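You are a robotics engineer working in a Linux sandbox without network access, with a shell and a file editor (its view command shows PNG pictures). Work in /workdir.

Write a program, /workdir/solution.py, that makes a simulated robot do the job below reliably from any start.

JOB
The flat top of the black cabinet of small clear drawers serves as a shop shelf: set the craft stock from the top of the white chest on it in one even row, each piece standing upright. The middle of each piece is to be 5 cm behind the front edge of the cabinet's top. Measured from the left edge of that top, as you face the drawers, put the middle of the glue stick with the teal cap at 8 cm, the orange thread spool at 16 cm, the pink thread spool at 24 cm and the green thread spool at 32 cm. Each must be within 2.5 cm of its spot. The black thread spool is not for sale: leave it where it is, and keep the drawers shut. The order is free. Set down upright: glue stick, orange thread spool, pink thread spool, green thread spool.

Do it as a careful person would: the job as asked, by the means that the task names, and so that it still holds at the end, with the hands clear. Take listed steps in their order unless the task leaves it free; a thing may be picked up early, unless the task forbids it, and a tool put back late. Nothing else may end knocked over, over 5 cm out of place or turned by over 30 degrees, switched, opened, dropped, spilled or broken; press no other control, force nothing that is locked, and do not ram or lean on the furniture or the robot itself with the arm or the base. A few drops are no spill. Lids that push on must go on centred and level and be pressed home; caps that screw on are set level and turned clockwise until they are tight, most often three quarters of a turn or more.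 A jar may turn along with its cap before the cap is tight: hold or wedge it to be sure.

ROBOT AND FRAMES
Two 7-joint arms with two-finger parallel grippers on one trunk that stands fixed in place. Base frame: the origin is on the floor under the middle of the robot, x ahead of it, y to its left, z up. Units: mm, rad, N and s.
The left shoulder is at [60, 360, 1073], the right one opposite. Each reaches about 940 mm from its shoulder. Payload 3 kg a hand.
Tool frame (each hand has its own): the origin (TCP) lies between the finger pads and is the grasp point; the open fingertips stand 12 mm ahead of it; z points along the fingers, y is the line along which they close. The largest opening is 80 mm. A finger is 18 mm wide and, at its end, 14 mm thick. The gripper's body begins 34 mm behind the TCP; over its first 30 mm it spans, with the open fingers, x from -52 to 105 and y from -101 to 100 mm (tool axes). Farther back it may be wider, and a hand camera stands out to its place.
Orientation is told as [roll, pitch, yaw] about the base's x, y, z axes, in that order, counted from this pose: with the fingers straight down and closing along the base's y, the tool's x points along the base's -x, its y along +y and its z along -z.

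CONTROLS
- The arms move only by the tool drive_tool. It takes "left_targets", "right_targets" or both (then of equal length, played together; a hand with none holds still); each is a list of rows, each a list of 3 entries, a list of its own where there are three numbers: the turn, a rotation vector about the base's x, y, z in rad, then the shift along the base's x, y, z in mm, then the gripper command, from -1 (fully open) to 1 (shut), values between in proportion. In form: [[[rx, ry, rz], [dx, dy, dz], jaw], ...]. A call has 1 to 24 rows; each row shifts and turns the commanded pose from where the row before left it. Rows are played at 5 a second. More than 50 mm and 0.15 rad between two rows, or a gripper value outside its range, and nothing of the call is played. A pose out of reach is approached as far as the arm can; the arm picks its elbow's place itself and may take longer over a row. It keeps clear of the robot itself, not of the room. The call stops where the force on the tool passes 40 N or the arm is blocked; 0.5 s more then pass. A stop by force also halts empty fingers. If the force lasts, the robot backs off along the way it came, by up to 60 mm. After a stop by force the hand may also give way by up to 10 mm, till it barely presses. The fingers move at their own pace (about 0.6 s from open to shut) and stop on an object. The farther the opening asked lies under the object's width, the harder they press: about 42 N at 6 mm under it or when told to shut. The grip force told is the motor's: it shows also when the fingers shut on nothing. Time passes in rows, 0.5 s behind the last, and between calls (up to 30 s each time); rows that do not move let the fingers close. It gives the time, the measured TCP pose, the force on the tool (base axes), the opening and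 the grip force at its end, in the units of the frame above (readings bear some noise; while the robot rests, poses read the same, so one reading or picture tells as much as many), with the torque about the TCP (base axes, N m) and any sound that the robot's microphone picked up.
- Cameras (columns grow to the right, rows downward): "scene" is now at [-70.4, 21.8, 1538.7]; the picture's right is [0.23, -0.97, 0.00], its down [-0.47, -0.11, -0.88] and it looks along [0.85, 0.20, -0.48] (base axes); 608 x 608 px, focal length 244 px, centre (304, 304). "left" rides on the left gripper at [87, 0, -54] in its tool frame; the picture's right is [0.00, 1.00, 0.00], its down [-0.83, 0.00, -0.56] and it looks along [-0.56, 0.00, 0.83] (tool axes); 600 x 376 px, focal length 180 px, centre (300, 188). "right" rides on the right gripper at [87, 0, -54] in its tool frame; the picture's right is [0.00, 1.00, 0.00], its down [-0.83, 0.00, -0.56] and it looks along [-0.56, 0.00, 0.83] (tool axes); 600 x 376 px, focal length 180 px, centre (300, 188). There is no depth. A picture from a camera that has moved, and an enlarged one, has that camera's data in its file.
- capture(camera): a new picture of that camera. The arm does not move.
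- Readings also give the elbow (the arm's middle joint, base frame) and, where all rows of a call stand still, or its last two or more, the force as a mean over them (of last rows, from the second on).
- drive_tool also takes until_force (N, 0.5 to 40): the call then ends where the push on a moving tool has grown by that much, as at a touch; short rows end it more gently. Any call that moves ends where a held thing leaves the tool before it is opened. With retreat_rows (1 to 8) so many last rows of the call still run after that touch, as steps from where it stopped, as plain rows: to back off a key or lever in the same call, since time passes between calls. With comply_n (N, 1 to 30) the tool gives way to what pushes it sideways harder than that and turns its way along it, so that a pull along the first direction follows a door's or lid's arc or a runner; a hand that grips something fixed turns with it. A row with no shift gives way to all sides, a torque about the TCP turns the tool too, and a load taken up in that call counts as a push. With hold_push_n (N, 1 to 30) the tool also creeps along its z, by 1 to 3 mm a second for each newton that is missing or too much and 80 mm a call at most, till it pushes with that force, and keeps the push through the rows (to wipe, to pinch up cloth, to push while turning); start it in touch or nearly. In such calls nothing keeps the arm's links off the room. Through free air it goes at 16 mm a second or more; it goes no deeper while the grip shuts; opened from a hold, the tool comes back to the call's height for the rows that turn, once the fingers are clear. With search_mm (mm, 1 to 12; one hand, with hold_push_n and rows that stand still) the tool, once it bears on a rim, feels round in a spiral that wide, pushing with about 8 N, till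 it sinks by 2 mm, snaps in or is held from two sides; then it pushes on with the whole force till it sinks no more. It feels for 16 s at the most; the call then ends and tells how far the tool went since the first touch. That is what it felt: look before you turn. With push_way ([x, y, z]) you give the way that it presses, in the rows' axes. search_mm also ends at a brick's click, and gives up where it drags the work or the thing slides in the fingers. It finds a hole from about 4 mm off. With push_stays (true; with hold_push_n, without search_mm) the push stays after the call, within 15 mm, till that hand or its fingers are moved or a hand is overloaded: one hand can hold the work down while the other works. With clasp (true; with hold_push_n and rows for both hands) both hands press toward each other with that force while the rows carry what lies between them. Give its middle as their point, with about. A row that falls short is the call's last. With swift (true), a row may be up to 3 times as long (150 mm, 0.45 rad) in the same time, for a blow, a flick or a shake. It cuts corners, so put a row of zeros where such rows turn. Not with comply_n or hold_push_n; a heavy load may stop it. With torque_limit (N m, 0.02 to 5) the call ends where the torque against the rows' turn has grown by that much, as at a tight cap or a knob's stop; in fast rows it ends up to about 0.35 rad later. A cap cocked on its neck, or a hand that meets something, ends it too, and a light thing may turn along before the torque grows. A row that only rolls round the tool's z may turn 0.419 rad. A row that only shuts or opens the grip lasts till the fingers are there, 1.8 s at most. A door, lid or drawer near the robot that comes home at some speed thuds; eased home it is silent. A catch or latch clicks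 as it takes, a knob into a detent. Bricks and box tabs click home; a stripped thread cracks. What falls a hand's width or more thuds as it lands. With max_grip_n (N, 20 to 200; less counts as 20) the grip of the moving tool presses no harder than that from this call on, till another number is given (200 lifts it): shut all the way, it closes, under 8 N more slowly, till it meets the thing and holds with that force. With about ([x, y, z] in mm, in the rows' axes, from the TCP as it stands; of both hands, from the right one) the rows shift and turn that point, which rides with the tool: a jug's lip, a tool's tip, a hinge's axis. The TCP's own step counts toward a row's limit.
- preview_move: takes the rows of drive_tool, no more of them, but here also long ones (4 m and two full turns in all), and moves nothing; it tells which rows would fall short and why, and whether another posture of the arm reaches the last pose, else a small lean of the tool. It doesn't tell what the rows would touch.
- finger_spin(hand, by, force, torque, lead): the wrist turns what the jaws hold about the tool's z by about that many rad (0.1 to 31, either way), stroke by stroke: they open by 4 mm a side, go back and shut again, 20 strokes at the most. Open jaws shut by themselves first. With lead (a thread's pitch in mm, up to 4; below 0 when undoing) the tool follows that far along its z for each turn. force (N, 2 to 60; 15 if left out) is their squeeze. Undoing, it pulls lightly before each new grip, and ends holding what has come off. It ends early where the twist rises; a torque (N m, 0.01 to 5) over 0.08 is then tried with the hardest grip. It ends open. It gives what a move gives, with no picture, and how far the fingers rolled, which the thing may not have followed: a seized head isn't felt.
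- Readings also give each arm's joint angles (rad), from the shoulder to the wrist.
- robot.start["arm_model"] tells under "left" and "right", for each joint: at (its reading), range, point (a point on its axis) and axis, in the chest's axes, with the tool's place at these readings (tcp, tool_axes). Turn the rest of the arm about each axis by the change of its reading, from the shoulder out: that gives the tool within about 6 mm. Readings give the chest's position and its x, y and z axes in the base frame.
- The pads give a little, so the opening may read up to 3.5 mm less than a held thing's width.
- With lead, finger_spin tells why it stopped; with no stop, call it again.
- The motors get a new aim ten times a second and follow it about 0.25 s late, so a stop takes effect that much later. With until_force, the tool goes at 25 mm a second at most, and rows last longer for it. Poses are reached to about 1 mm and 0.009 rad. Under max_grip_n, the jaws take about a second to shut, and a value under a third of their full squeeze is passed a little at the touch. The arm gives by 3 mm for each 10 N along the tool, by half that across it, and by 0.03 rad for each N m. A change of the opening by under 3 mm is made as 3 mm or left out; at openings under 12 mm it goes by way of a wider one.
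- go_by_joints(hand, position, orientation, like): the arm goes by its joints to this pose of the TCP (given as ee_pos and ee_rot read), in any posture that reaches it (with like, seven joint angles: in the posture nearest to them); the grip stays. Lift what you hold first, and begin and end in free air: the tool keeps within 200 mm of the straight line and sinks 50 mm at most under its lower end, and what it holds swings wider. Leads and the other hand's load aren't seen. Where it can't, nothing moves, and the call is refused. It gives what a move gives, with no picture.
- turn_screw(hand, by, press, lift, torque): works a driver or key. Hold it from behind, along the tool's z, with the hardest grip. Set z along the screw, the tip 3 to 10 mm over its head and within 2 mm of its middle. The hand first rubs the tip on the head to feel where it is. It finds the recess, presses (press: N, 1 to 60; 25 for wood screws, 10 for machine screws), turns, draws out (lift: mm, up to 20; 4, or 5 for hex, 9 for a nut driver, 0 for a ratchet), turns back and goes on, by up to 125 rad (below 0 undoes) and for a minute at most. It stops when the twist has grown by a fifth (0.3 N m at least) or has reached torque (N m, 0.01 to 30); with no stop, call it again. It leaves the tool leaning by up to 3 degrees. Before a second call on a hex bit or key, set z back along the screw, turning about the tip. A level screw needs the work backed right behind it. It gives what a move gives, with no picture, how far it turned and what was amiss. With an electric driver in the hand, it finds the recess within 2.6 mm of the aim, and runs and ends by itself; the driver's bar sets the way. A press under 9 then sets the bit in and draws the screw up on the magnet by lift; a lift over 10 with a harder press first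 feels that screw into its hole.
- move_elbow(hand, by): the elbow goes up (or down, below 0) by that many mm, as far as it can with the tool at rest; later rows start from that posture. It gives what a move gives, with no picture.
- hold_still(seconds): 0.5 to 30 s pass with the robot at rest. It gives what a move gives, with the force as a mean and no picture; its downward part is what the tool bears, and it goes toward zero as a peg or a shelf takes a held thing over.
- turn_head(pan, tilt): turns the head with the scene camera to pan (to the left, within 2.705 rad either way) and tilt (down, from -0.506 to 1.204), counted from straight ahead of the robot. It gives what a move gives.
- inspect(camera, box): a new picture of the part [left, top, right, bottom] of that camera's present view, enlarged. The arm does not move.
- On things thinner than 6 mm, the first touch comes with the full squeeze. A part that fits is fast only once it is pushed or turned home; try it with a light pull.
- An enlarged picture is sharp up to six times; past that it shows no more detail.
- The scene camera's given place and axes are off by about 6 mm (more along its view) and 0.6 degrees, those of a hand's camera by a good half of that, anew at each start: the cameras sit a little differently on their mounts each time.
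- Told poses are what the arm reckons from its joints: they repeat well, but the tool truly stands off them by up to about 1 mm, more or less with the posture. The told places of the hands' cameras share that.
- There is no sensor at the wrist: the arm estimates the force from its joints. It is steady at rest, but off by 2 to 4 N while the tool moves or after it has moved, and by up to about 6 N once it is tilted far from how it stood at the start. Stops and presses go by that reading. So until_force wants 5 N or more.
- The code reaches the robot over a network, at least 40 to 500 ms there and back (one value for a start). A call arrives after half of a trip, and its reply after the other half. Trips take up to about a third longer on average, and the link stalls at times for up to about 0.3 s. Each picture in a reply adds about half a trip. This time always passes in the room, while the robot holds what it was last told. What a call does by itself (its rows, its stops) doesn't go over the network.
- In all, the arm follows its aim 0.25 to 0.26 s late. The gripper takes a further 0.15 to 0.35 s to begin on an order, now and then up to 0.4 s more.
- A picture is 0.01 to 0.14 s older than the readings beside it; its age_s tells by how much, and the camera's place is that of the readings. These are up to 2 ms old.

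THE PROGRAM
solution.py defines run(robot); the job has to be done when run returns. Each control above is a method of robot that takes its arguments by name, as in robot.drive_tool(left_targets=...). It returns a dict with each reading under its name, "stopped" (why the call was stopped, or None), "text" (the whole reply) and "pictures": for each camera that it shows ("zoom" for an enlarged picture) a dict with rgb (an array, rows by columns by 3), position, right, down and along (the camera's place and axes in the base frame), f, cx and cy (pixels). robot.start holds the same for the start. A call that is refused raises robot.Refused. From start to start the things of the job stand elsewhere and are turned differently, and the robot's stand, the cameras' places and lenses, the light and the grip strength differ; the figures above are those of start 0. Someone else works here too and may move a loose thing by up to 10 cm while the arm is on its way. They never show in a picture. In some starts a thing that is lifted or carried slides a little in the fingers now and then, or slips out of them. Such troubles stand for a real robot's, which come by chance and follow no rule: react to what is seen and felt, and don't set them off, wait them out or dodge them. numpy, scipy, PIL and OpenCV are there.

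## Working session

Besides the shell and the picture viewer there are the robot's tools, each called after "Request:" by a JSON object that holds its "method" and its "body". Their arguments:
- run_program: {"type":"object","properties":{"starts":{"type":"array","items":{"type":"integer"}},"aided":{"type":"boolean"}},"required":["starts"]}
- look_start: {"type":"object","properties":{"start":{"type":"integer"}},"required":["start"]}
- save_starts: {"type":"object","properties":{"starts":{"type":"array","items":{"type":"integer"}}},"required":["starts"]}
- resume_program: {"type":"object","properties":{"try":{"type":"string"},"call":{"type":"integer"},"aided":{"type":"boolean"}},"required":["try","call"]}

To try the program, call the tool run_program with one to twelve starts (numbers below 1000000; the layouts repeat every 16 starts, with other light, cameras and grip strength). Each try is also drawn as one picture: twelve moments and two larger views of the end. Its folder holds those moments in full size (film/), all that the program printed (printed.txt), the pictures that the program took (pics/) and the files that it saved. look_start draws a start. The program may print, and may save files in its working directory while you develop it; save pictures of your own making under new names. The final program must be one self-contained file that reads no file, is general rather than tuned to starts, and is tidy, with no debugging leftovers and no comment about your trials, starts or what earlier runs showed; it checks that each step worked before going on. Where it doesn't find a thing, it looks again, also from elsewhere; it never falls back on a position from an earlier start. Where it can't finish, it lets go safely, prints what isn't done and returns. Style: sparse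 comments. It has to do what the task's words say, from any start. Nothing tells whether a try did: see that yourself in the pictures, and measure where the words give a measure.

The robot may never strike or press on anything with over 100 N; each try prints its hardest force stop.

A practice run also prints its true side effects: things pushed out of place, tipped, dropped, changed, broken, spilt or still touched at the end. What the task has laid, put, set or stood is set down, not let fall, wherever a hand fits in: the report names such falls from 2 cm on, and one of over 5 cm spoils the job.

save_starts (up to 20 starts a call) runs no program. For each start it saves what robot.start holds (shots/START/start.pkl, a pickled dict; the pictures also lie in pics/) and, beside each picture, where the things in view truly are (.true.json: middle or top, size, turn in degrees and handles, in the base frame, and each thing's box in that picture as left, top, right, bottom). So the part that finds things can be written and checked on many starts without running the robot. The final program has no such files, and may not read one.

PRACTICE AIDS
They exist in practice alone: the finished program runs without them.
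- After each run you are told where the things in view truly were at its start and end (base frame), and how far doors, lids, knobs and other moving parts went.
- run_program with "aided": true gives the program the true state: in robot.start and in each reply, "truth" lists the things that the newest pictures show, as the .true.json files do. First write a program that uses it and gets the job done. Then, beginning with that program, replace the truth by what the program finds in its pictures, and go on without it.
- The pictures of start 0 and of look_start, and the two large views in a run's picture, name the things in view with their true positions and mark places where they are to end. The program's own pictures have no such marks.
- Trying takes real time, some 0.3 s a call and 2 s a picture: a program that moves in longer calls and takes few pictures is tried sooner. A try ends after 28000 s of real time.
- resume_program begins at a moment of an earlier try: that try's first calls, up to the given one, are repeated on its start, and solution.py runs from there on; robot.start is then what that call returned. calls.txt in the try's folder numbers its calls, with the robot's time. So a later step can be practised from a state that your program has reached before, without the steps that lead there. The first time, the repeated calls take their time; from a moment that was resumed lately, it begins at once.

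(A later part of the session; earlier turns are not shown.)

View /workdir/dev/m_scene0.png

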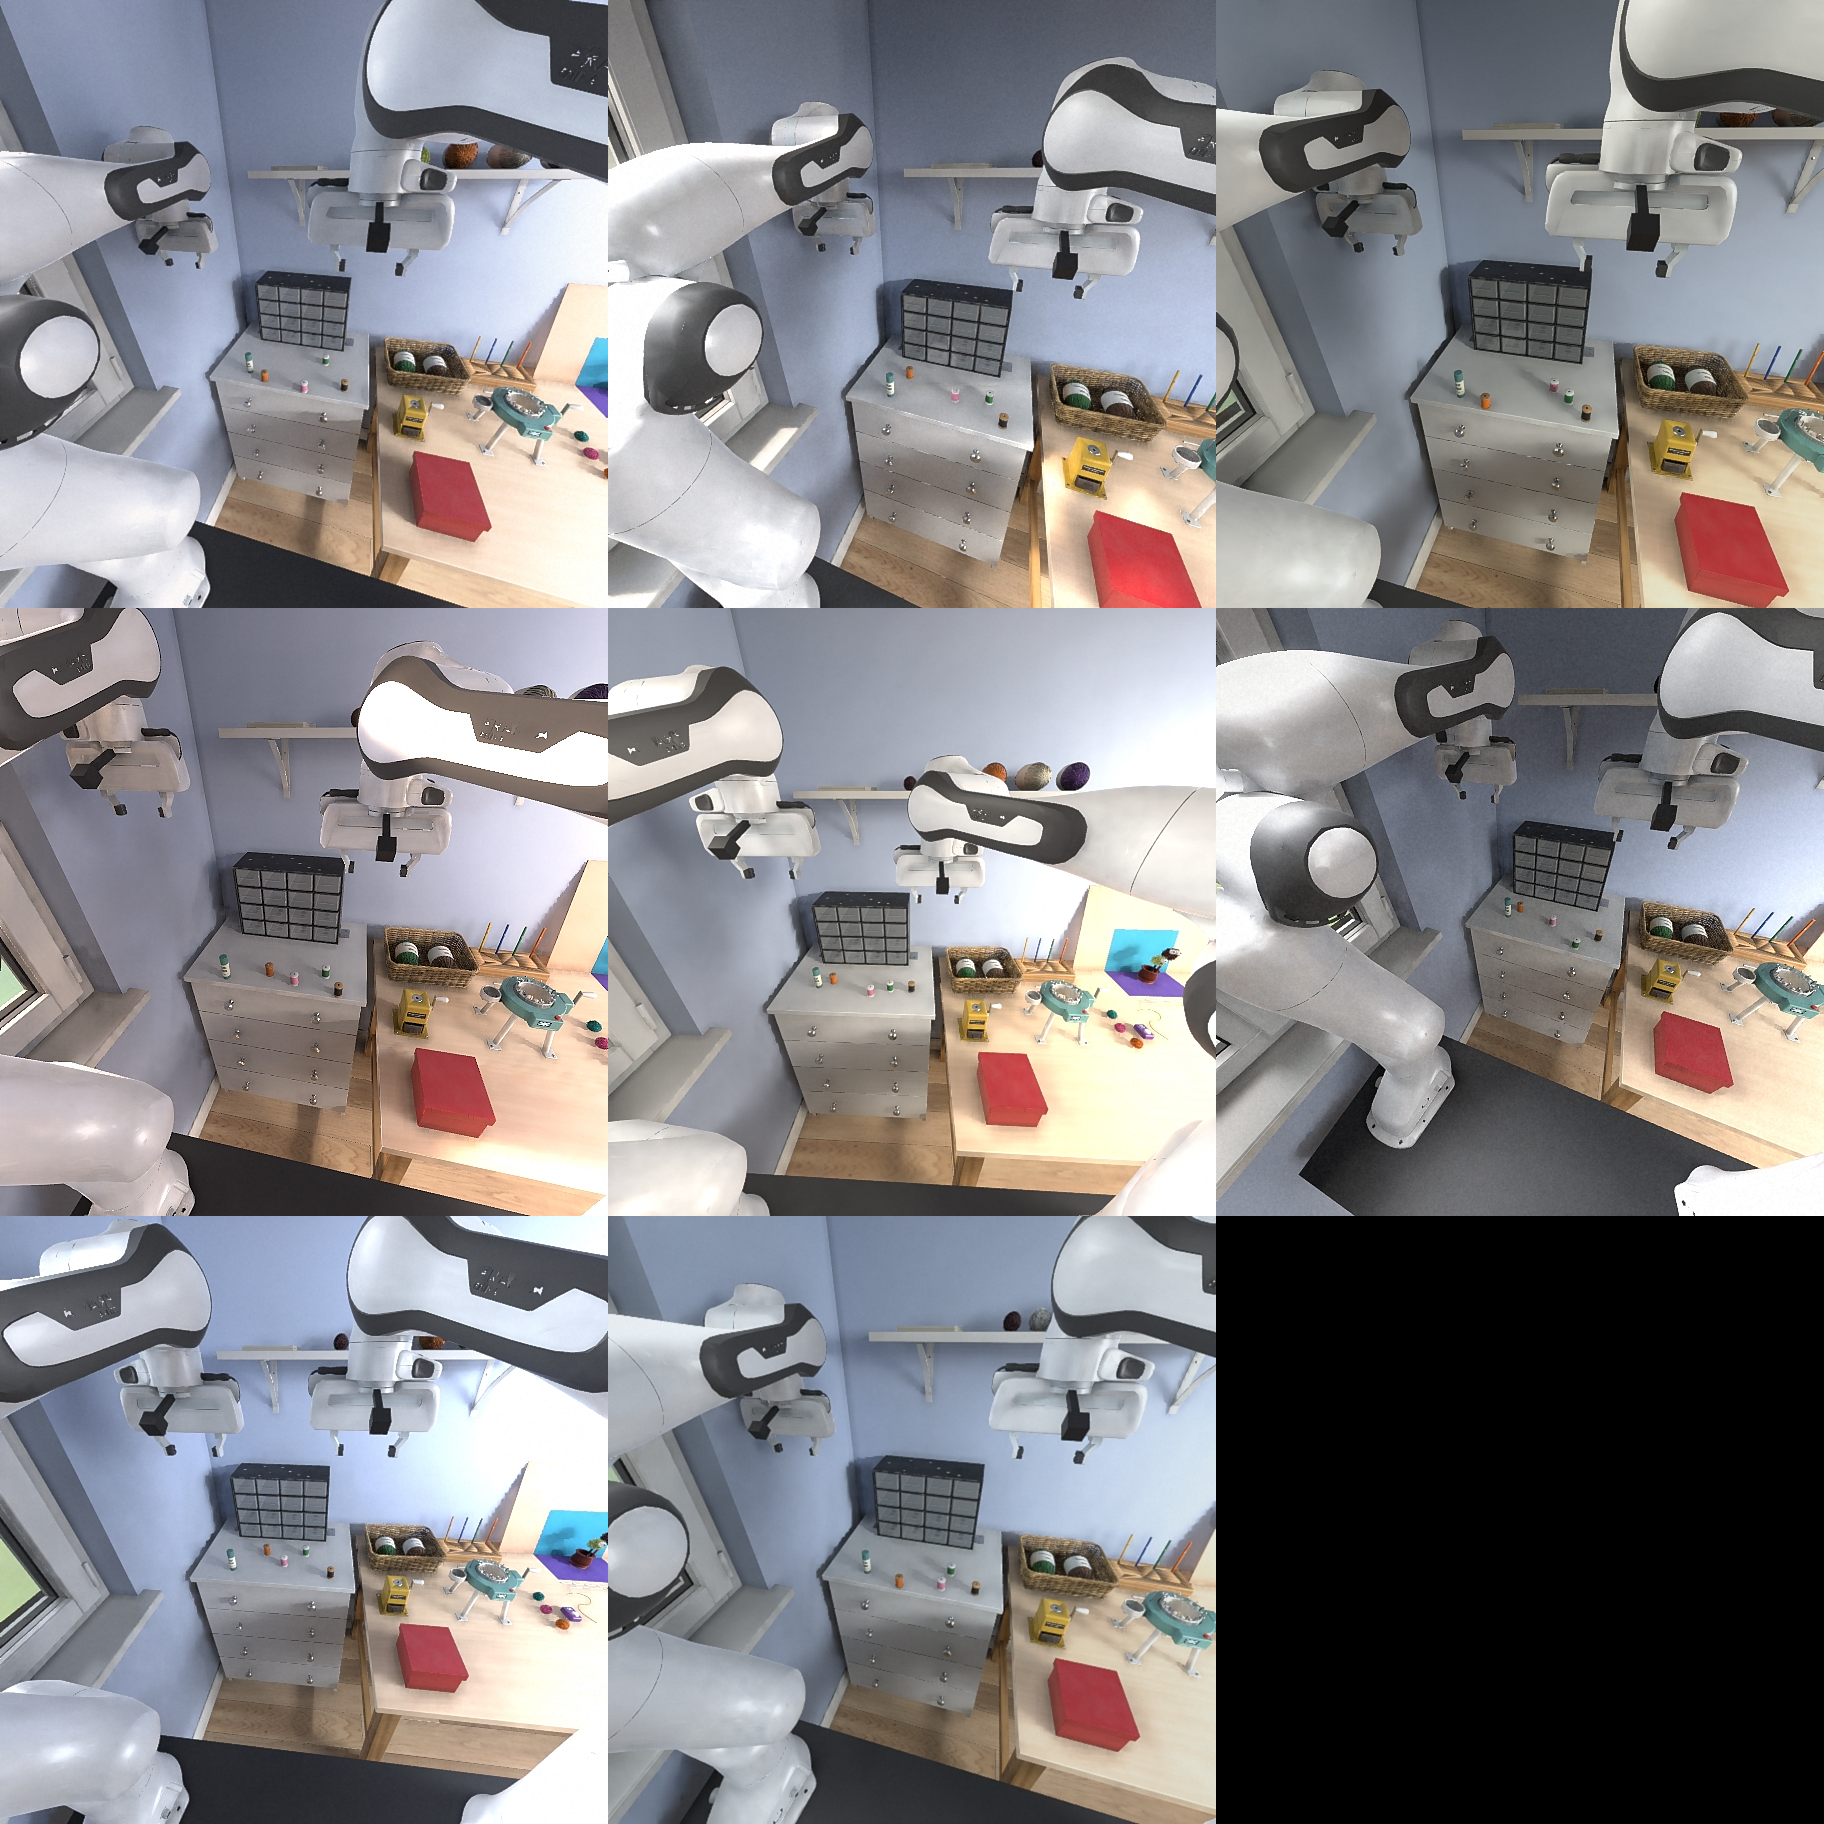

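View /workdir/dev/m_scene1.png

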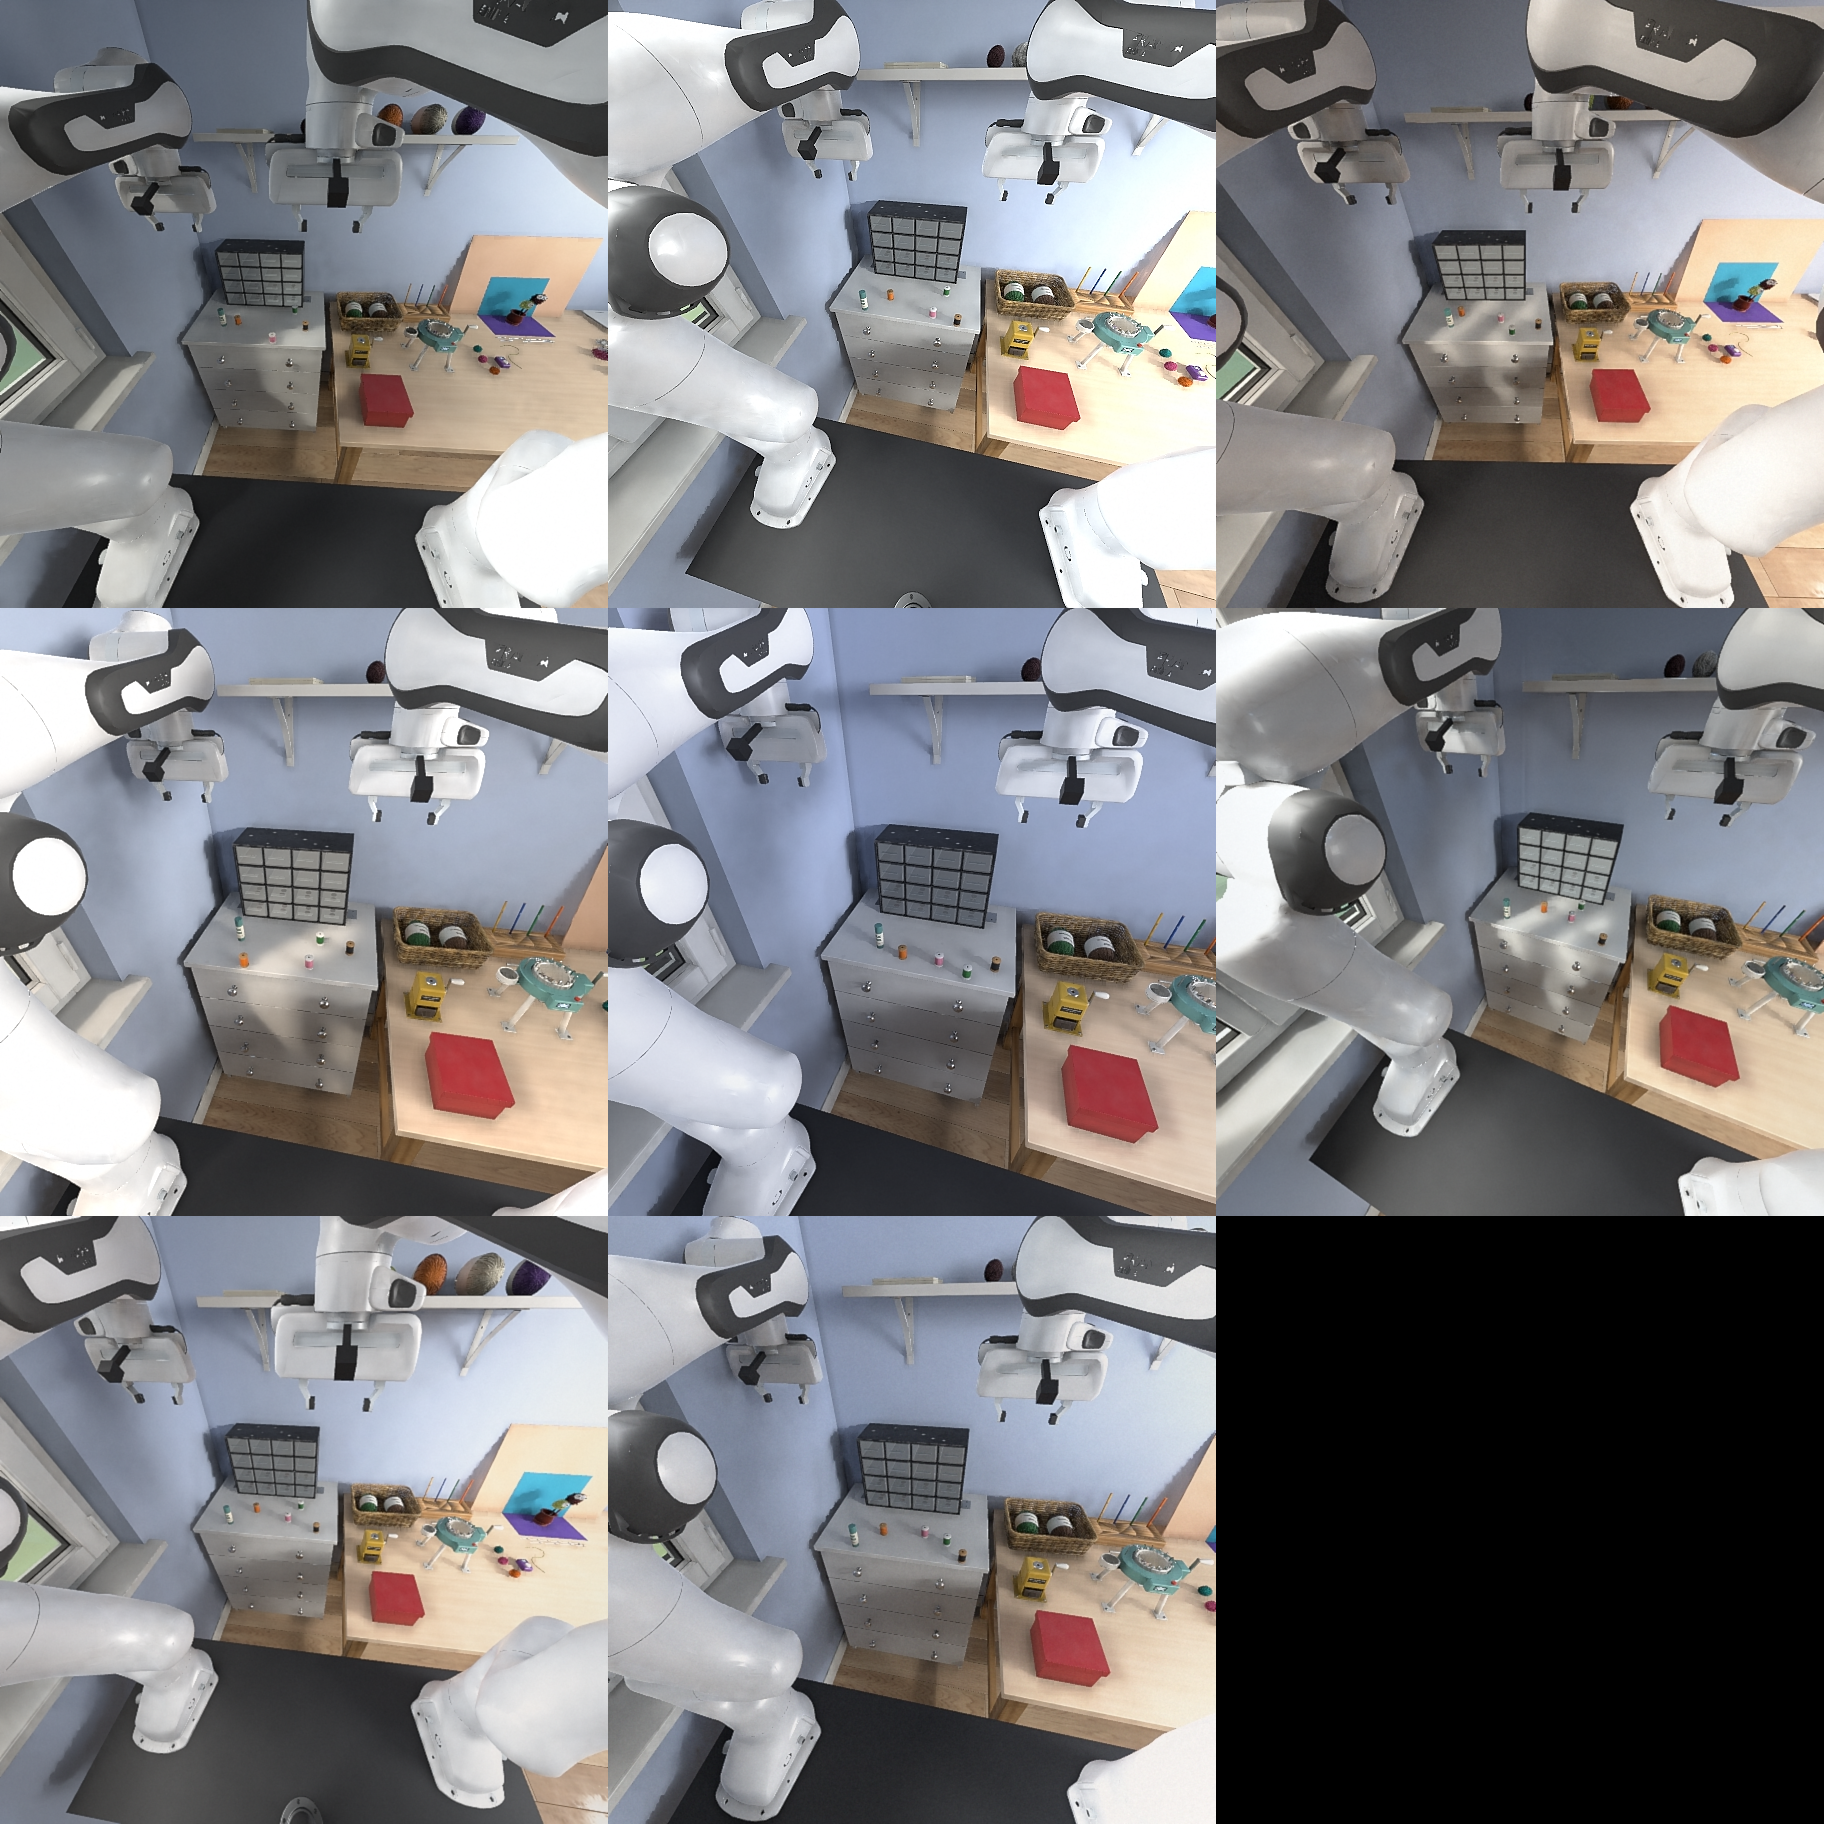

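```bash
cd /workdir; python3 -c "
import pickle,json,glob
for s in range(16):
    d=pickle.load(open(f'shots/{s}/start.pkl','rb'))
    print('---',s,d['left_ee_pos'],d['right_ee_pos'],d['head pan, tilt'], d['pictures']['scene']['f'],d['pictures']['scene']['position'],d['left_elbow'])
    seen=set();out=[]
    for f in glob.glob(f'shots/{s}/pics/*.true.json'):
        for t in json.load(open(f))['things']:
            t.pop('box',None)
            k=json.dumps(t)
            if k not in seen:
                seen.add(k)
                if t['name'] in('thread spool','glue stick'): out.append((t['name'][0],t['centre']))
                elif t['name']=='button cabinet top': out.append(('cab',t['top'],t['yaw']))
                else: out.append(k)
    print(*out)
"

```

```text
--- 0 [473.1, 473.5, 1328.2] [336.1, 7.6, 1402.7] [0.229, 0.503] 243.9 [ -70.4   21.8 1538.7] [31.0, 357.9, 1398.0]
('g', [621.0, 410.0, 861.0]) ('cab', [908.0, 250.0, 1120.0], -90.0) ('t', [591.0, 336.0, 841.0]) ('t', [573.0, 175.0, 841.0]) ('t', [734.0, 119.0, 841.0])
--- 1 [505.5, 429.5, 1368.9] [409.0, -35.4, 1364.9] [0.346, 0.45] 281.6 [ -72.6   33.  1543.8] [71.8, 364.9, 1399.0]
('g', [614.0, 360.0, 861.0]) ('cab', [908.0, 200.0, 1120.0], -90.0) ('t', [724.0, 328.0, 841.0]) ('t', [665.0, 141.0, 841.0]) ('t', [691.0, 30.0, 841.0])
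--- 2 [479.8, 440.2, 1328.0] [334.8, -24.3, 1385.5] [0.227, 0.499] 312.3 [ -70.4   21.7 1539.1] [29.9, 362.0, 1397.9]
('g', [601.0, 360.0, 861.0]) ('cab', [908.0, 200.0, 1120.0], -90.0) ('t', [574.0, 270.0, 841.0]) ('t', [681.0, 82.0, 841.0]) ('t', [644.0, 33.0, 841.0]) {"name": "glue stick cap", "centre": [601.0, 360.0, 900.0], "size": [26.0, 26.0, 23.0], "yaw": -90.0, "tilt": 0, "foot_top_z": [888.0, 911.0]}
--- 3 [416.1, 414.2, 1410.2] [409.4, -21.6, 1329.2] [0.178, 0.567] 287.2 [ -71.2   16.7 1532.6] [6.1, 373.1, 1394.8]
('g', [585.0, 410.0, 861.0]) ('cab', [908.0, 250.0, 1120.0], -90.0) ('t', [624.0, 269.0, 841.0]) ('t', [597.0, 177.0, 841.0]) ('t', [648.0, 79.0, 841.0]) {"name": "right window sash", "centre": [142.0, 702.0, 1540.0], "handles": [[72.0, 621.0, 1368.0]], "moves": "turns", "axis": [0.0, 0.0, 1.0], "pivot": [332.0, 663.0, 1540.0], "now": 0.0, "shut_open": [0.0, 80.0]}
--- 4 [388.7, 290.3, 1397.8] [482.7, -41.5, 1308.9] [0.044, 0.464] 242.1 [ -67.2    4.2 1542.5] [-22.0, 361.0, 1389.1]
('g', [684.0, 410.0, 861.0]) ('cab', [908.0, 250.0, 1120.0], -90.0) ('t', [709.0, 357.0, 841.0]) ('t', [647.0, 189.0, 841.0]) ('t', [675.0, 116.0, 841.0]) {"name": "part-used ball of yarn", "centre": [820.0, 40.0, 1561.0], "size": [44.0, 42.0, 42.0], "yaw": 50.0, "tilt": 0, "foot_top_z": [1540.0, 1582.0]}
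--- 5 [521.0, 366.8, 1340.8] [408.9, -31.6, 1335.8] [0.356, 0.693] 246.2 [ -79.9   31.3 1521. ] [69.0, 364.0, 1399.0]
('g', [667.0, 360.0, 861.0]) ('cab', [908.0, 200.0, 1120.0], -90.0) ('t', [717.0, 322.0, 841.0]) ('t', [681.0, 168.0, 841.0]) ('t', [589.0, 55.0, 841.0]) {"name": "knitting pattern book", "centre": [875.0, 200.0, 1543.0], "size": [148.0, 210.0, 6.0], "yaw": -90.0, "tilt": 0, "foot_top_z": [1540.0, 1546.0]} {"name": "pattern book front half", "centre": [875.0, 200.0, 1549.0], "handles": [[875.0, 130.0, 1549.0]], "moves": "turns", "axis": [-1.0, 0.0, 0.0], "pivot": [875.0, 274.0, 1546.0], "now": -0.0, "shut_open": [0.0, 180.0]}
--- 6 [406.5, 264.9, 1380.0] [405.9, -55.5, 1389.6] [0.101, 0.571] 259.6 [ -70.3    9.5 1532.3] [-12.0, 357.9, 1392.1]
('g', [672.0, 360.0, 861.0]) ('cab', [958.0, 200.0, 1120.0], -90.0) ('t', [775.0, 246.0, 841.0]) ('t', [711.0, 164.0, 841.0]) ('t', [781.0, 84.0, 841.0])
--- 7 [471.4, 434.2, 1315.8] [402.3, -83.1, 1375.2] [0.236, 0.581] 284.4 [ -72.8   21.9 1531.3] [19.0, 355.9, 1397.0]
('g', [615.0, 360.0, 861.0]) ('cab', [908.0, 200.0, 1120.0], -90.0) ('t', [578.0, 230.0, 841.0]) ('t', [599.0, 92.0, 841.0]) ('t', [676.0, 69.0, 841.0]) {"name": "glue stick cap", "centre": [615.0, 360.0, 900.0], "size": [26.0, 26.0, 23.0], "yaw": -90.0, "tilt": 0, "foot_top_z": [888.0, 911.0]}
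--- 8 [474.2, 335.0, 1352.5] [334.9, -23.4, 1405.2] [0.051, 0.625] 228.1 [ -71.7    4.6 1527.1] [28.9, 358.0, 1397.9]
('g', [722.0, 410.0, 861.0]) ('cab', [958.0, 250.0, 1120.0], -90.0) ('t', [736.0, 346.0, 841.0]) ('t', [627.0, 166.0, 841.0]) ('t', [833.0, 88.0, 841.0])
--- 9 [520.2, 341.8, 1347.7] [472.9, -108.4, 1340.4] [0.202, 0.742] 241.3 [ -78.3   17.7 1516.6] [72.1, 360.0, 1398.7]
('g', [585.0, 360.0, 861.0]) ('cab', [908.0, 200.0, 1120.0], -90.0) ('t', [666.0, 272.0, 841.0]) ('t', [597.0, 79.0, 841.0]) ('t', [742.0, 39.0, 841.0]) {"name": "part-used ball of yarn", "centre": [820.0, -10.0, 1561.0], "size": [44.0, 42.0, 42.0], "yaw": 50.0, "tilt": 0, "foot_top_z": [1540.0, 1582.0]} {"name": "knitting pattern book", "centre": [875.0, 200.0, 1543.0], "size": [148.0, 210.0, 6.0], "yaw": -90.0, "tilt": 0, "foot_top_z": [1540.0, 1546.0]} {"name": "pattern book front half", "centre": [875.0, 200.0, 1549.0], "handles": [[875.0, 130.0, 1549.0]], "moves": "turns", "axis": [-1.0, 0.0, 0.0], "pivot": [875.0, 274.0, 1546.0], "now": -0.0, "shut_open": [0.0, 180.0]}
--- 10 [479.6, 360.2, 1383.5] [407.6, -48.1, 1385.0] [0.014, 0.67] 229.0 [-7.340e+01  1.400e+00  1.523e+03] [47.9, 363.3, 1399.0]
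('g', [648.0, 327.0, 861.0]) ('cab', [908.0, 200.0, 1120.0], -90.0) ('t', [719.0, 295.0, 841.0]) ('t', [680.0, 111.0, 841.0]) ('t', [600.0, 58.0, 841.0]) {"name": "part-used ball of yarn", "centre": [820.0, -10.0, 1561.0], "size": [44.0, 42.0, 42.0], "yaw": 50.0, "tilt": 0, "foot_top_z": [1540.0, 1582.0]}
--- 11 [573.2, 378.6, 1341.2] [478.6, -78.2, 1351.1] [0.145, 0.63] 301.1 [ -72.8   13.3 1526.6] [124.0, 363.1, 1392.9]
('g', [697.0, 360.0, 861.0]) ('cab', [908.0, 200.0, 1120.0], -90.0) ('t', [578.0, 308.0, 841.0]) ('t', [602.0, 104.0, 841.0]) ('t', [719.0, 83.0, 841.0]) {"name": "knitting pattern book", "centre": [875.0, 200.0, 1543.0], "size": [148.0, 210.0, 6.0], "yaw": -90.0, "tilt": 0, "foot_top_z": [1540.0, 1546.0]} {"name": "part-used ball of yarn", "centre": [820.0, -10.0, 1561.0], "size": [44.0, 42.0, 42.0], "yaw": 50.0, "tilt": 0, "foot_top_z": [1540.0, 1582.0]} {"name": "pattern book front half", "centre": [875.0, 200.0, 1549.0], "handles": [[875.0, 130.0, 1549.0]], "moves": "turns", "axis": [-1.0, 0.0, 0.0], "pivot": [875.0, 274.0, 1546.0], "now": -0.0, "shut_open": [0.0, 180.0]} {"name": "top left button cabinet drawer", "centre": [903.0, 346.0, 1068.0], "handles": [[820.0, 346.0, 1083.0]], "moves": "slides", "axis": [-1.0, 0.0, 0.0], "now": 0.0, "shut_open": [0.0, 125.0]} {"name": "top second button cabinet drawer", "centre": [903.0, 249.0, 1068.0], "handles": [[820.0, 249.0, 1083.0]], "moves": "slides", "axis": [-1.0, 0.0, 0.0], "now": 0.0, "shut_open": [0.0, 125.0]}
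--- 12 [489.3, 442.4, 1386.4] [479.3, -74.8, 1353.9] [0.25, 0.637] 312.1 [ -73.4   23.2 1525. ] [65.8, 367.0, 1399.0]
('g', [648.0, 333.0, 861.0]) ('cab', [908.0, 200.0, 1120.0], -90.0) ('t', [617.0, 244.0, 841.0]) ('t', [615.0, 125.0, 841.0]) ('t', [585.0, 34.0, 841.0]) {"name": "part-used ball of yarn", "centre": [820.0, -10.0, 1561.0], "size": [44.0, 42.0, 42.0], "yaw": 50.0, "tilt": 0, "foot_top_z": [1540.0, 1582.0]} {"name": "right window sash", "centre": [142.0, 652.0, 1540.0], "handles": [[72.0, 571.0, 1368.0]], "moves": "turns", "axis": [0.0, 0.0, 1.0], "pivot": [332.0, 613.0, 1540.0], "now": 0.0, "shut_open": [0.0, 80.0]}
--- 13 [495.8, 395.9, 1380.9] [473.9, -105.9, 1343.8] [0.37, 0.71] 251.2 [ -81.1   32.1 1519.4] [64.9, 363.0, 1400.1]
('g', [614.0, 360.0, 861.0]) ('cab', [908.0, 200.0, 1120.0], -90.0) ('t', [703.0, 230.0, 841.0]) ('t', [686.0, 111.0, 841.0]) ('t', [770.0, 88.0, 841.0]) {"name": "part-used ball of yarn", "centre": [820.0, -10.0, 1561.0], "size": [44.0, 42.0, 42.0], "yaw": 50.0, "tilt": 0, "foot_top_z": [1540.0, 1582.0]}
--- 14 [452.5, 400.7, 1366.5] [335.9, -5.2, 1403.6] [0.117, 0.745] 227.1 [ -77.1   10.2 1516.4] [15.0, 371.9, 1396.1]
('g', [616.0, 410.0, 861.0]) ('cab', [908.0, 250.0, 1120.0], -90.0) ('t', [705.0, 313.0, 841.0]) ('t', [657.0, 160.0, 841.0]) ('t', [747.0, 113.0, 841.0])
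--- 15 [540.4, 439.5, 1337.8] [474.6, -97.3, 1343.6] [0.182, 0.677] 279.4 [ -75.1   16.2 1522.3] [93.9, 366.0, 1398.1]
('g', [591.0, 360.0, 861.0]) ('cab', [908.0, 200.0, 1120.0], -90.0) ('t', [668.0, 275.0, 841.0]) ('t', [681.0, 122.0, 841.0]) ('t', [652.0, 38.0, 841.0]) {"name": "part-used ball of yarn", "centre": [820.0, -10.0, 1561.0], "size": [44.0, 42.0, 42.0], "yaw": 50.0, "tilt": 0, "foot_top_z": [1540.0, 1582.0]} {"name": "glue stick cap", "centre": [591.0, 360.0, 900.0], "size": [26.0, 26.0, 23.0], "yaw": -90.0, "tilt": 0, "foot_top_z": [888.0, 911.0]}
```

```bash
cd /workdir; cat > solution.py <<'EOF'
import numpy as np
def run(robot):
    r = robot.inspect(camera="scene", box=[200, 255, 385, 440])
    print({k:(v if k!='rgb' else v.shape) for k,v in r['pictures']['zoom'].items()})
    print(r['text'])
    r = robot.inspect(camera="scene", box=[235, 335, 355, 405])
    print({k:(v if k!='rgb' else v.shape) for k,v in r['pictures']['zoom'].items()})
    r = robot.inspect(camera="left", box=[140, 110, 320, 310])
    print({k:(v if k!='rgb' else v.shape) for k,v in r['pictures']['zoom'].items()})
    r = robot.drive_tool(right_targets=[[[0,0,0],[0,-40,-10],-1]]*8)
    print(r['text'], list(r['pictures']), [k for k in r])
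    r = robot.drive_tool(left_targets=[[[0,0,0],[5,-20,-15],-1]]*10)
    print(r['text'], list(r['pictures']))
    r = robot.capture(camera="left")
    r = robot.preview_move(left_targets=[[[0,0,3.0],[0,0,0],-1]])
    print(r['text'], {k:v for k,v in r.items() if k not in('text','pictures')})
    r = robot.preview_move(left_targets=[[[0,0,-3.0],[0,0,0],-1]])
    print(r['text'])
    r = robot.inspect(camera="scene", box=[130, 150, 330, 350])
    for i in range(2):
        r = robot.drive_tool(left_targets=[[[0,0,np.pi/2/4],[0,0,0],-1]]*4)
        print(r['text'])
        r = robot.inspect(camera="scene", box=[150, 200, 370, 420])
    r = robot.capture(camera="left")
EOF
```

```text
(no output)
```

Request:
{"method": "run_program", "body": {"starts": [0]}}

```text
start 0: the program ran to its end; ended at 14 s after 14 calls; force stops 0; side effects: none; picture: runs/002_start0/film.png
truly, at the start (base frame, mm): glue stick middle [621.0, 410.0, 861.0], turned -90.0 degrees; button cabinet top top [908.0, 250.0, 1120.0], turned -90.0 degrees; thread spool middle [591.0, 336.0, 841.0], turned -107.0 degrees; thread spool middle [573.0, 175.0, 841.0], turned 176.0 degrees; thread spool middle [734.0, 119.0, 841.0], turned -27.0 degrees
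truly, at the end (base frame, mm): glue stick middle [621.0, 410.0, 861.0], turned -90.0 degrees; button cabinet top top [908.0, 250.0, 1120.0], turned -90.0 degrees; thread spool middle [591.0, 336.0, 841.0], turned -107.0 degrees; thread spool middle [573.0, 175.0, 841.0], turned 176.0 degrees; thread spool middle [734.0, 119.0, 841.0], turned -27.0 degrees; glue stick cap middle [621.0, 410.0, 900.0], turned -90.0 degrees; top second button cabinet drawer middle [903.0, 298.0, 1068.0], slid to 0.0 (shut 0.0, open 125.0); top third button cabinet drawer middle [903.0, 201.0, 1068.0], slid to 0.0 (shut 0.0, open 125.0); top left button cabinet drawer middle [903.0, 395.0, 1068.0], slid to 0.0 (shut 0.0, open 125.0); second second button cabinet drawer middle [903.0, 298.0, 995.0], slid to 0.0 (shut 0.0, open 125.0); thread spool middle [611.0, 30.0, 841.0], turned -90.0 degrees; second third button cabinet drawer middle [903.0, 201.0, 995.0], slid to 0.0 (shut 0.0, open 125.0); top right button cabinet drawer middle [903.0, 104.0, 1068.0], slid to 0.0 (shut 0.0, open 125.0); second left button cabinet drawer middle [903.0, 395.0, 995.0], slid to 0.0 (shut 0.0, open 125.0); button middle [875.0, 298.0, 906.0], turned -90.0 degrees
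truly, parts that move: top second button cabinet drawer slides from 0 (shut) to 125 (open) mm: 0 at the start, 0 to 0 on the way, 0 at the end; top third button cabinet drawer slides from 0 (shut) to 125 (open) mm: 0 at the start, 0 to 0 on the way, 0 at the end; top left button cabinet drawer slides from 0 (shut) to 125 (open) mm: 0 at the start, 0 to 0 on the way, 0 at the end; second second button cabinet drawer slides from 0 (shut) to 125 (open) mm: 0 at the start, 0 to 0 on the way, 0 at the end; second third button cabinet drawer slides from 0 (shut) to 125 (open) mm: 0 at the start, 0 to 0 on the way, 0 at the end; top right button cabinet drawer slides from 0 (shut) to 125 (open) mm: 0 at the start, 0 to 0 on the way, 0 at the end; second left button cabinet drawer slides from 0 (shut) to 125 (open) mm: 0 at the start, 0 to 0 on the way, 0 at the end
0.11]
right_grip_width: 80.1
right_gripper_force: 0.2
right_joint angles: [0.646, -0.81, -0.241, 2.091, -0.18, 1.841, 0.429]
right_elbow: [-67.0, -480.1, 1348.9]
left joints allow a turn about the tool's z of: [3.84, -2.793]
chest position: [-0.0, 0.1, 1073.0]
chest axes: [[1.0, 0.0, 0.0], [0.0, 1.0, -0.0001], [0.0, 0.0001, 1.0]]
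head pan, tilt: [0.229, 0.503] []
left hand would fall short: row 1 (row 1: joint 2, 7 at its end (1 is at the shoulder); short by 1.0 mm and 0.105 rad; another posture of the arm reaches the last pose) {'stopped': None, 'left hand would fall short': 'row 1 (row 1: joint 2, 7 at its end (1 is at the shoulder); short by 1.0 mm and 0.105 rad; another posture of the arm reaches the last pose)'}
every row is in reach
clock: 9.7
left_ee_pos: [522.8, 273.6, 1177.7]
left_ee_rot: [0.002, -0.002, 1.573]
left_contact_force: [0.4, 0.8, -0.5]
left_ft_torque: [-0.07, 0.01, 0.14]
left_grip_width: 80.1
left_gripper_force: 0.0
left_joint angles: [-0.248, -0.309, 0.379, 2.103, 0.113, 1.33, 1.66]
left_elbow: [44.8, 325.1, 1397.0]
right_ee_pos: [336.1, -312.2, 1322.8]
right_ee_rot: [0.0, 0.0, 0.0]
right_contact_force: [-0.6, -0.7, -0.9]
right_ft_torque: [0.04, -0.21, -0.13]
right_grip_width: 80.1
right_gripper_force: 0.1
right_joint angles: [0.646, -0.81, -0.241, 2.091, -0.18, 1.841, 0.429]
right_elbow: [-67.0, -480.1, 1348.9]
left joints allow a turn about the tool's z of: [5.411, -1.222]
chest position: [-0.0, 0.0, 1073.0]
chest axes: [[1.0, 0.0, 0.0], [0.0, 1.0, 0.0], [0.0, 0.0, 1.0]]
head pan, tilt: [0.229, 0.503]
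clock: 13.2
left_ee_pos: [522.5, 273.9, 1177.9]
left_ee_rot: [0.003, -0.002, 2.892]
left_contact_force: [-1.3, 2.5, 0.7]
left_ft_torque: [-0.09, 0.01, 0.1]
left_grip_width: 80.1
left_gripper_force: 0.0
left_joint angles: [-1.981, -1.719, 0.721, 1.955, 1.358, 2.414, 2.072]
left_elbow: [237.9, 87.1, 1088.0]
left hand out of reach, approached as far as the arm can: row 4 (row 4: joint 2, 7 at its end (1 is at the shoulder); short by 0.0 mm and 0.244 rad)
right_ee_pos: [336.2, -312.3, 1322.9]
right_ee_rot: [0.0, 0.0, 0.0]
right_contact_force: [-1.1, 0.4, -1.1]
right_ft_torque: [0.01, -0.28, -0.11]
right_grip_width: 80.1
right_gripper_force: 0.1
right_joint angles: [0.646, -0.81, -0.241, 2.091, -0.18, 1.841, 0.429]
right_elbow: [-67.0, -480.1, 1348.9]
left joints allow a turn about the tool's z of: [6.283, 0.0]
chest position: [-0.0, 0.0, 1073.0]
chest axes: [[1.0, 0.0, 0.0], [0.0, 1.0, 0.0], [0.0, 0.0, 1.0]]
head pan, tilt: [0.229, 0.503]
```

```bash
cd /workdir; ls runs/002_start0 runs/002_start0/*/; cat runs/002_start0/calls.txt; head -c 2500 runs/002_start0/printed.txt
```

```text
runs/002_start0:
calls.txt
film
film.png
pics
printed.txt
solution.py

runs/002_start0/film/:
00_0s.png
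01_0s.png
02_6s.png
03_6s.png
04_6s.png
05_6s.png
06_13s.png
07_13s.png
08_13s.png
09_13s.png
10_14s.png
11_14s.png

runs/002_start0/pics/:
000_left.json
000_left.png
000_right.json
000_right.png
000_scene.json
000_scene.png
001_zoom.json
001_zoom.png
002_zoom.json
002_zoom.png
003_zoom.json
003_zoom.png
007_left.json
007_left.png
010_zoom.json
010_zoom.png
012_zoom.json
012_zoom.png
015_zoom.json
015_zoom.png
016_left.json
016_left.png
1 0.1 s inspect
2 0.6 s inspect
3 0.9 s inspect
4 3.7 s drive_tool
5 6.5 s drive_tool
6 6.7 s capture
7 7.1 s preview_move
8 7.4 s preview_move
9 7.8 s inspect
10 9.7 s drive_tool
11 10.0 s inspect
12 13.2 s drive_tool
13 13.6 s inspect
14 14.0 s capture
{'position': array([ -70.4,   21.8, 1538.7]), 'right': array([ 0.2273, -0.9738,  0.    ]), 'down': array([-0.4692, -0.1095, -0.8763]), 'along': array([ 0.8534,  0.1991, -0.4818]), 'f': 801.5, 'cx': 341.8, 'cy': 161.0, 'age_s': 0.041, 'rgb': (608, 608, 3)}
3.29 times; it has an f, cx and cy of its own
{'position': array([ -70.4,   21.8, 1538.7]), 'right': array([ 0.2273, -0.9738,  0.    ]), 'down': array([-0.4692, -0.1095, -0.8763]), 'along': array([ 0.8534,  0.1991, -0.4818]), 'f': 1235.6, 'cx': 349.6, 'cy': -30.4, 'age_s': 0.04, 'rgb': (608, 608, 3)}
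{'position': array([ 385.2,  474.8, 1381.4]), 'right': array([ 2.0e-04,  1.0e+00, -1.5e-03]), 'down': array([8.272e-01, 7.000e-04, 5.620e-01]), 'along': array([ 0.562 , -0.0013, -0.8272]), 'f': 339.4, 'cx': 431.6, 'cy': 146.6, 'age_s': 0.034, 'rgb': (376, 600, 3)}
clock: 3.7
left_ee_pos: [473.0, 473.4, 1328.3]
left_ee_rot: [0.0, 0.0, 0.0]
left_contact_force: [0.1, 1.9, -0.6]
left_ft_torque: [-0.2, 0.1, -0.1]
left_grip_width: 80.1
left_gripper_force: 0.0
left_joint angles: [-0.208, -0.342, -0.047, 1.768, -0.016, 1.714, -0.253]
left_elbow: [31.9, 357.8, 1398.2]
right_ee_pos: [335.5, -313.3, 1322.9]
right_ee_rot: [0.002, 0.0, 0.0]
right_contact_force: [-1.1, -0.4, -0.9]
right_ft_torque: [0.11, -0.22, -0.03]
right_grip_width: 80.1
right_gripper_force: 0.1
right_joint angles: [0.646, -0.813, -0.243, 2.093, -0.18, 1.841, 0.428]
right_elbow: [-67.0, -481.1, 1348.1]
right joints allow a turn about the tool's z of: [4.538, -5.76]
chest position: [-0.1, -0.1, 1073.0]
chest axes: [[1.0, -0.0001, 0.0001], [0.0001, 1.0, 0.0001], [-0.0001, -0.0001, 1.0]]
head pan, tilt: [0.229, 0.503] [] ['stopped', 'text', 'clock', 'left_ee_pos', 'left_ee_rot', 'left_contact_force', 'left_ft_torque', 'left_grip_width', 'left_gripper_force', 'left_joint angles', 'left_elbow', 'right_ee_pos', 'right_ee_rot', 'right_contact_force', 'right_ft_torque', 'right_grip_width', 'right_gripper_force', 'right_joint angles', 'right_elbow', "right joints allow a turn about the tool's z of", 'chest position', 'chest axes', 'head pan, tilt', 'pictures']
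clock: 6.5
left_ee_pos: [523.0, 273.4, 1177.9]
left_ee_rot: [0.002, 0.002, 0.0]
left_contact_force: [-1.6, 2.3, -1.6]
left_ft_torque: [-0.11, -0.06, 0.09]
left_grip_width: 80.1
left_gripper_force: 0.0
left_joint angles: [-0.065, -0.291, 0.22, 2.103, 0.063, 1.326, 0.133]
left_elbow: [47.0, 340.9, 1399.1]
right_ee_pos: [336.1, -312.1, 1322.8]
right_ee_rot: [0.0, 0.0, 0.0]
right_contact_force: [-0.5, -0.5, -1
```

View /workdir/runs/002_start0/film.png

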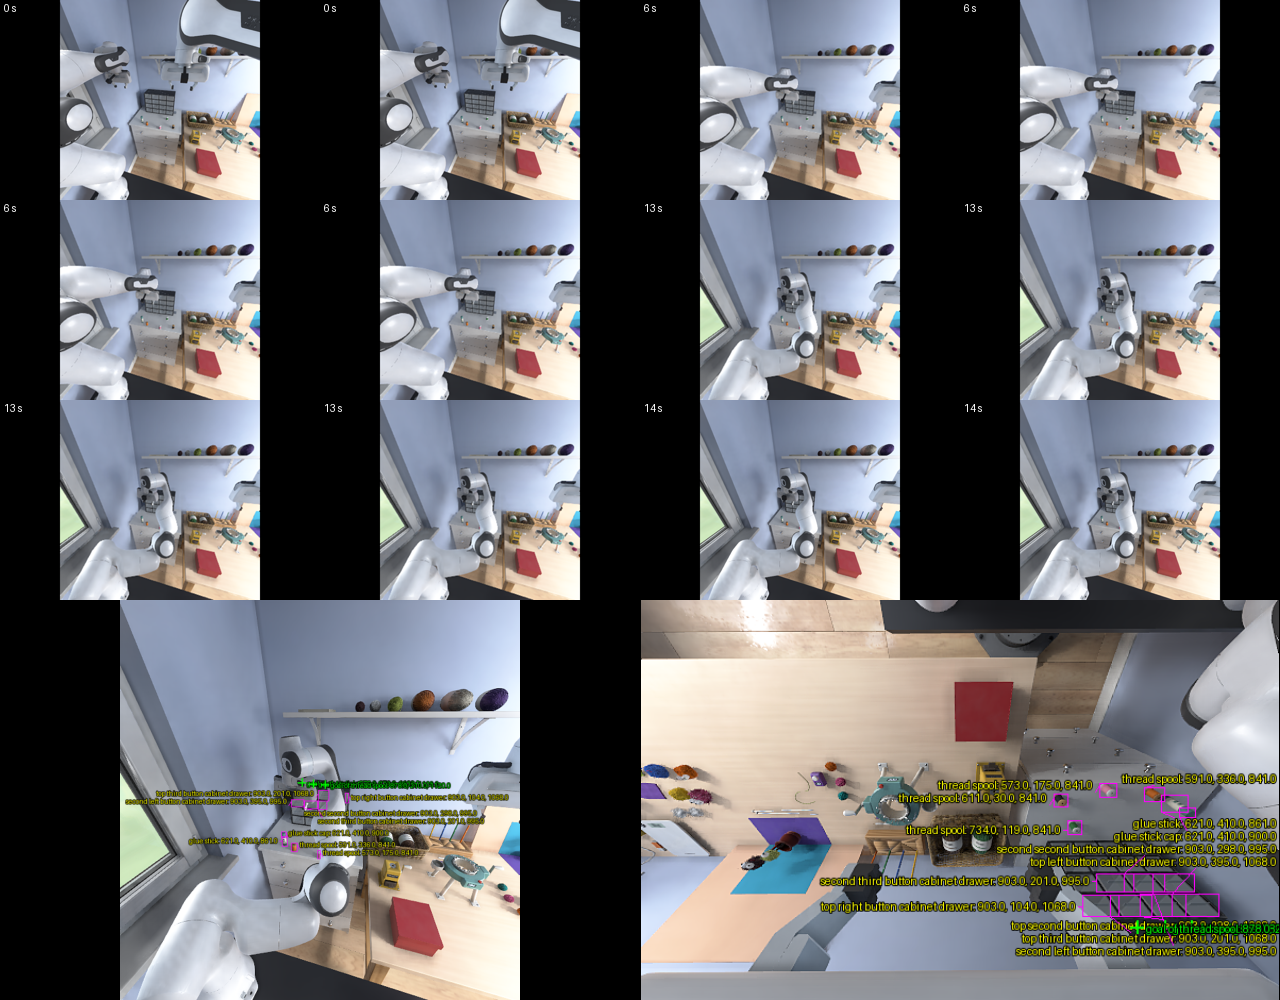

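```bash
cd /workdir; cat > dev/mont.py <<'EOF'
import sys
from PIL import Image, ImageDraw
def mont(files,out,cols=3,scale=1.0,label=True):
    ims=[Image.open(f).convert('RGB') for f in files]
    ims=[i.resize((int(i.width*scale),int(i.height*scale)),Image.LANCZOS) for i in ims]
    w=max(i.width for i in ims); rows=[ims[k:k+cols] for k in range(0,len(ims),cols)]
    H=sum(max(i.height for i in r) for r in rows)
    im=Image.new('RGB',(w*min(cols,len(ims)),H)); y=0;n=0
    d=ImageDraw.Draw(im)
    for r in rows:
        for k,i in enumerate(r):
            im.paste(i,(k*w,y))
            if label: d.text((k*w+3,y+3),'/'.join(files[n].split('/')[-3::2]),fill=(255,255,0))
            n+=1
        y+=max(i.height for i in r)
    im.save(out)
if __name__=='__main__':
    mont(sys.argv[3:],'dev/m.png',int(sys.argv[1]),float(sys.argv[2]))
EOF
R=runs/002_start0/pics; python3 dev/mont.py 3 1 $R/001_zoom.png $R/002_zoom.png $R/010_zoom.png $R/012_zoom.png $R/015_zoom.png $R/007_left.png
```

```text
(no output)
```

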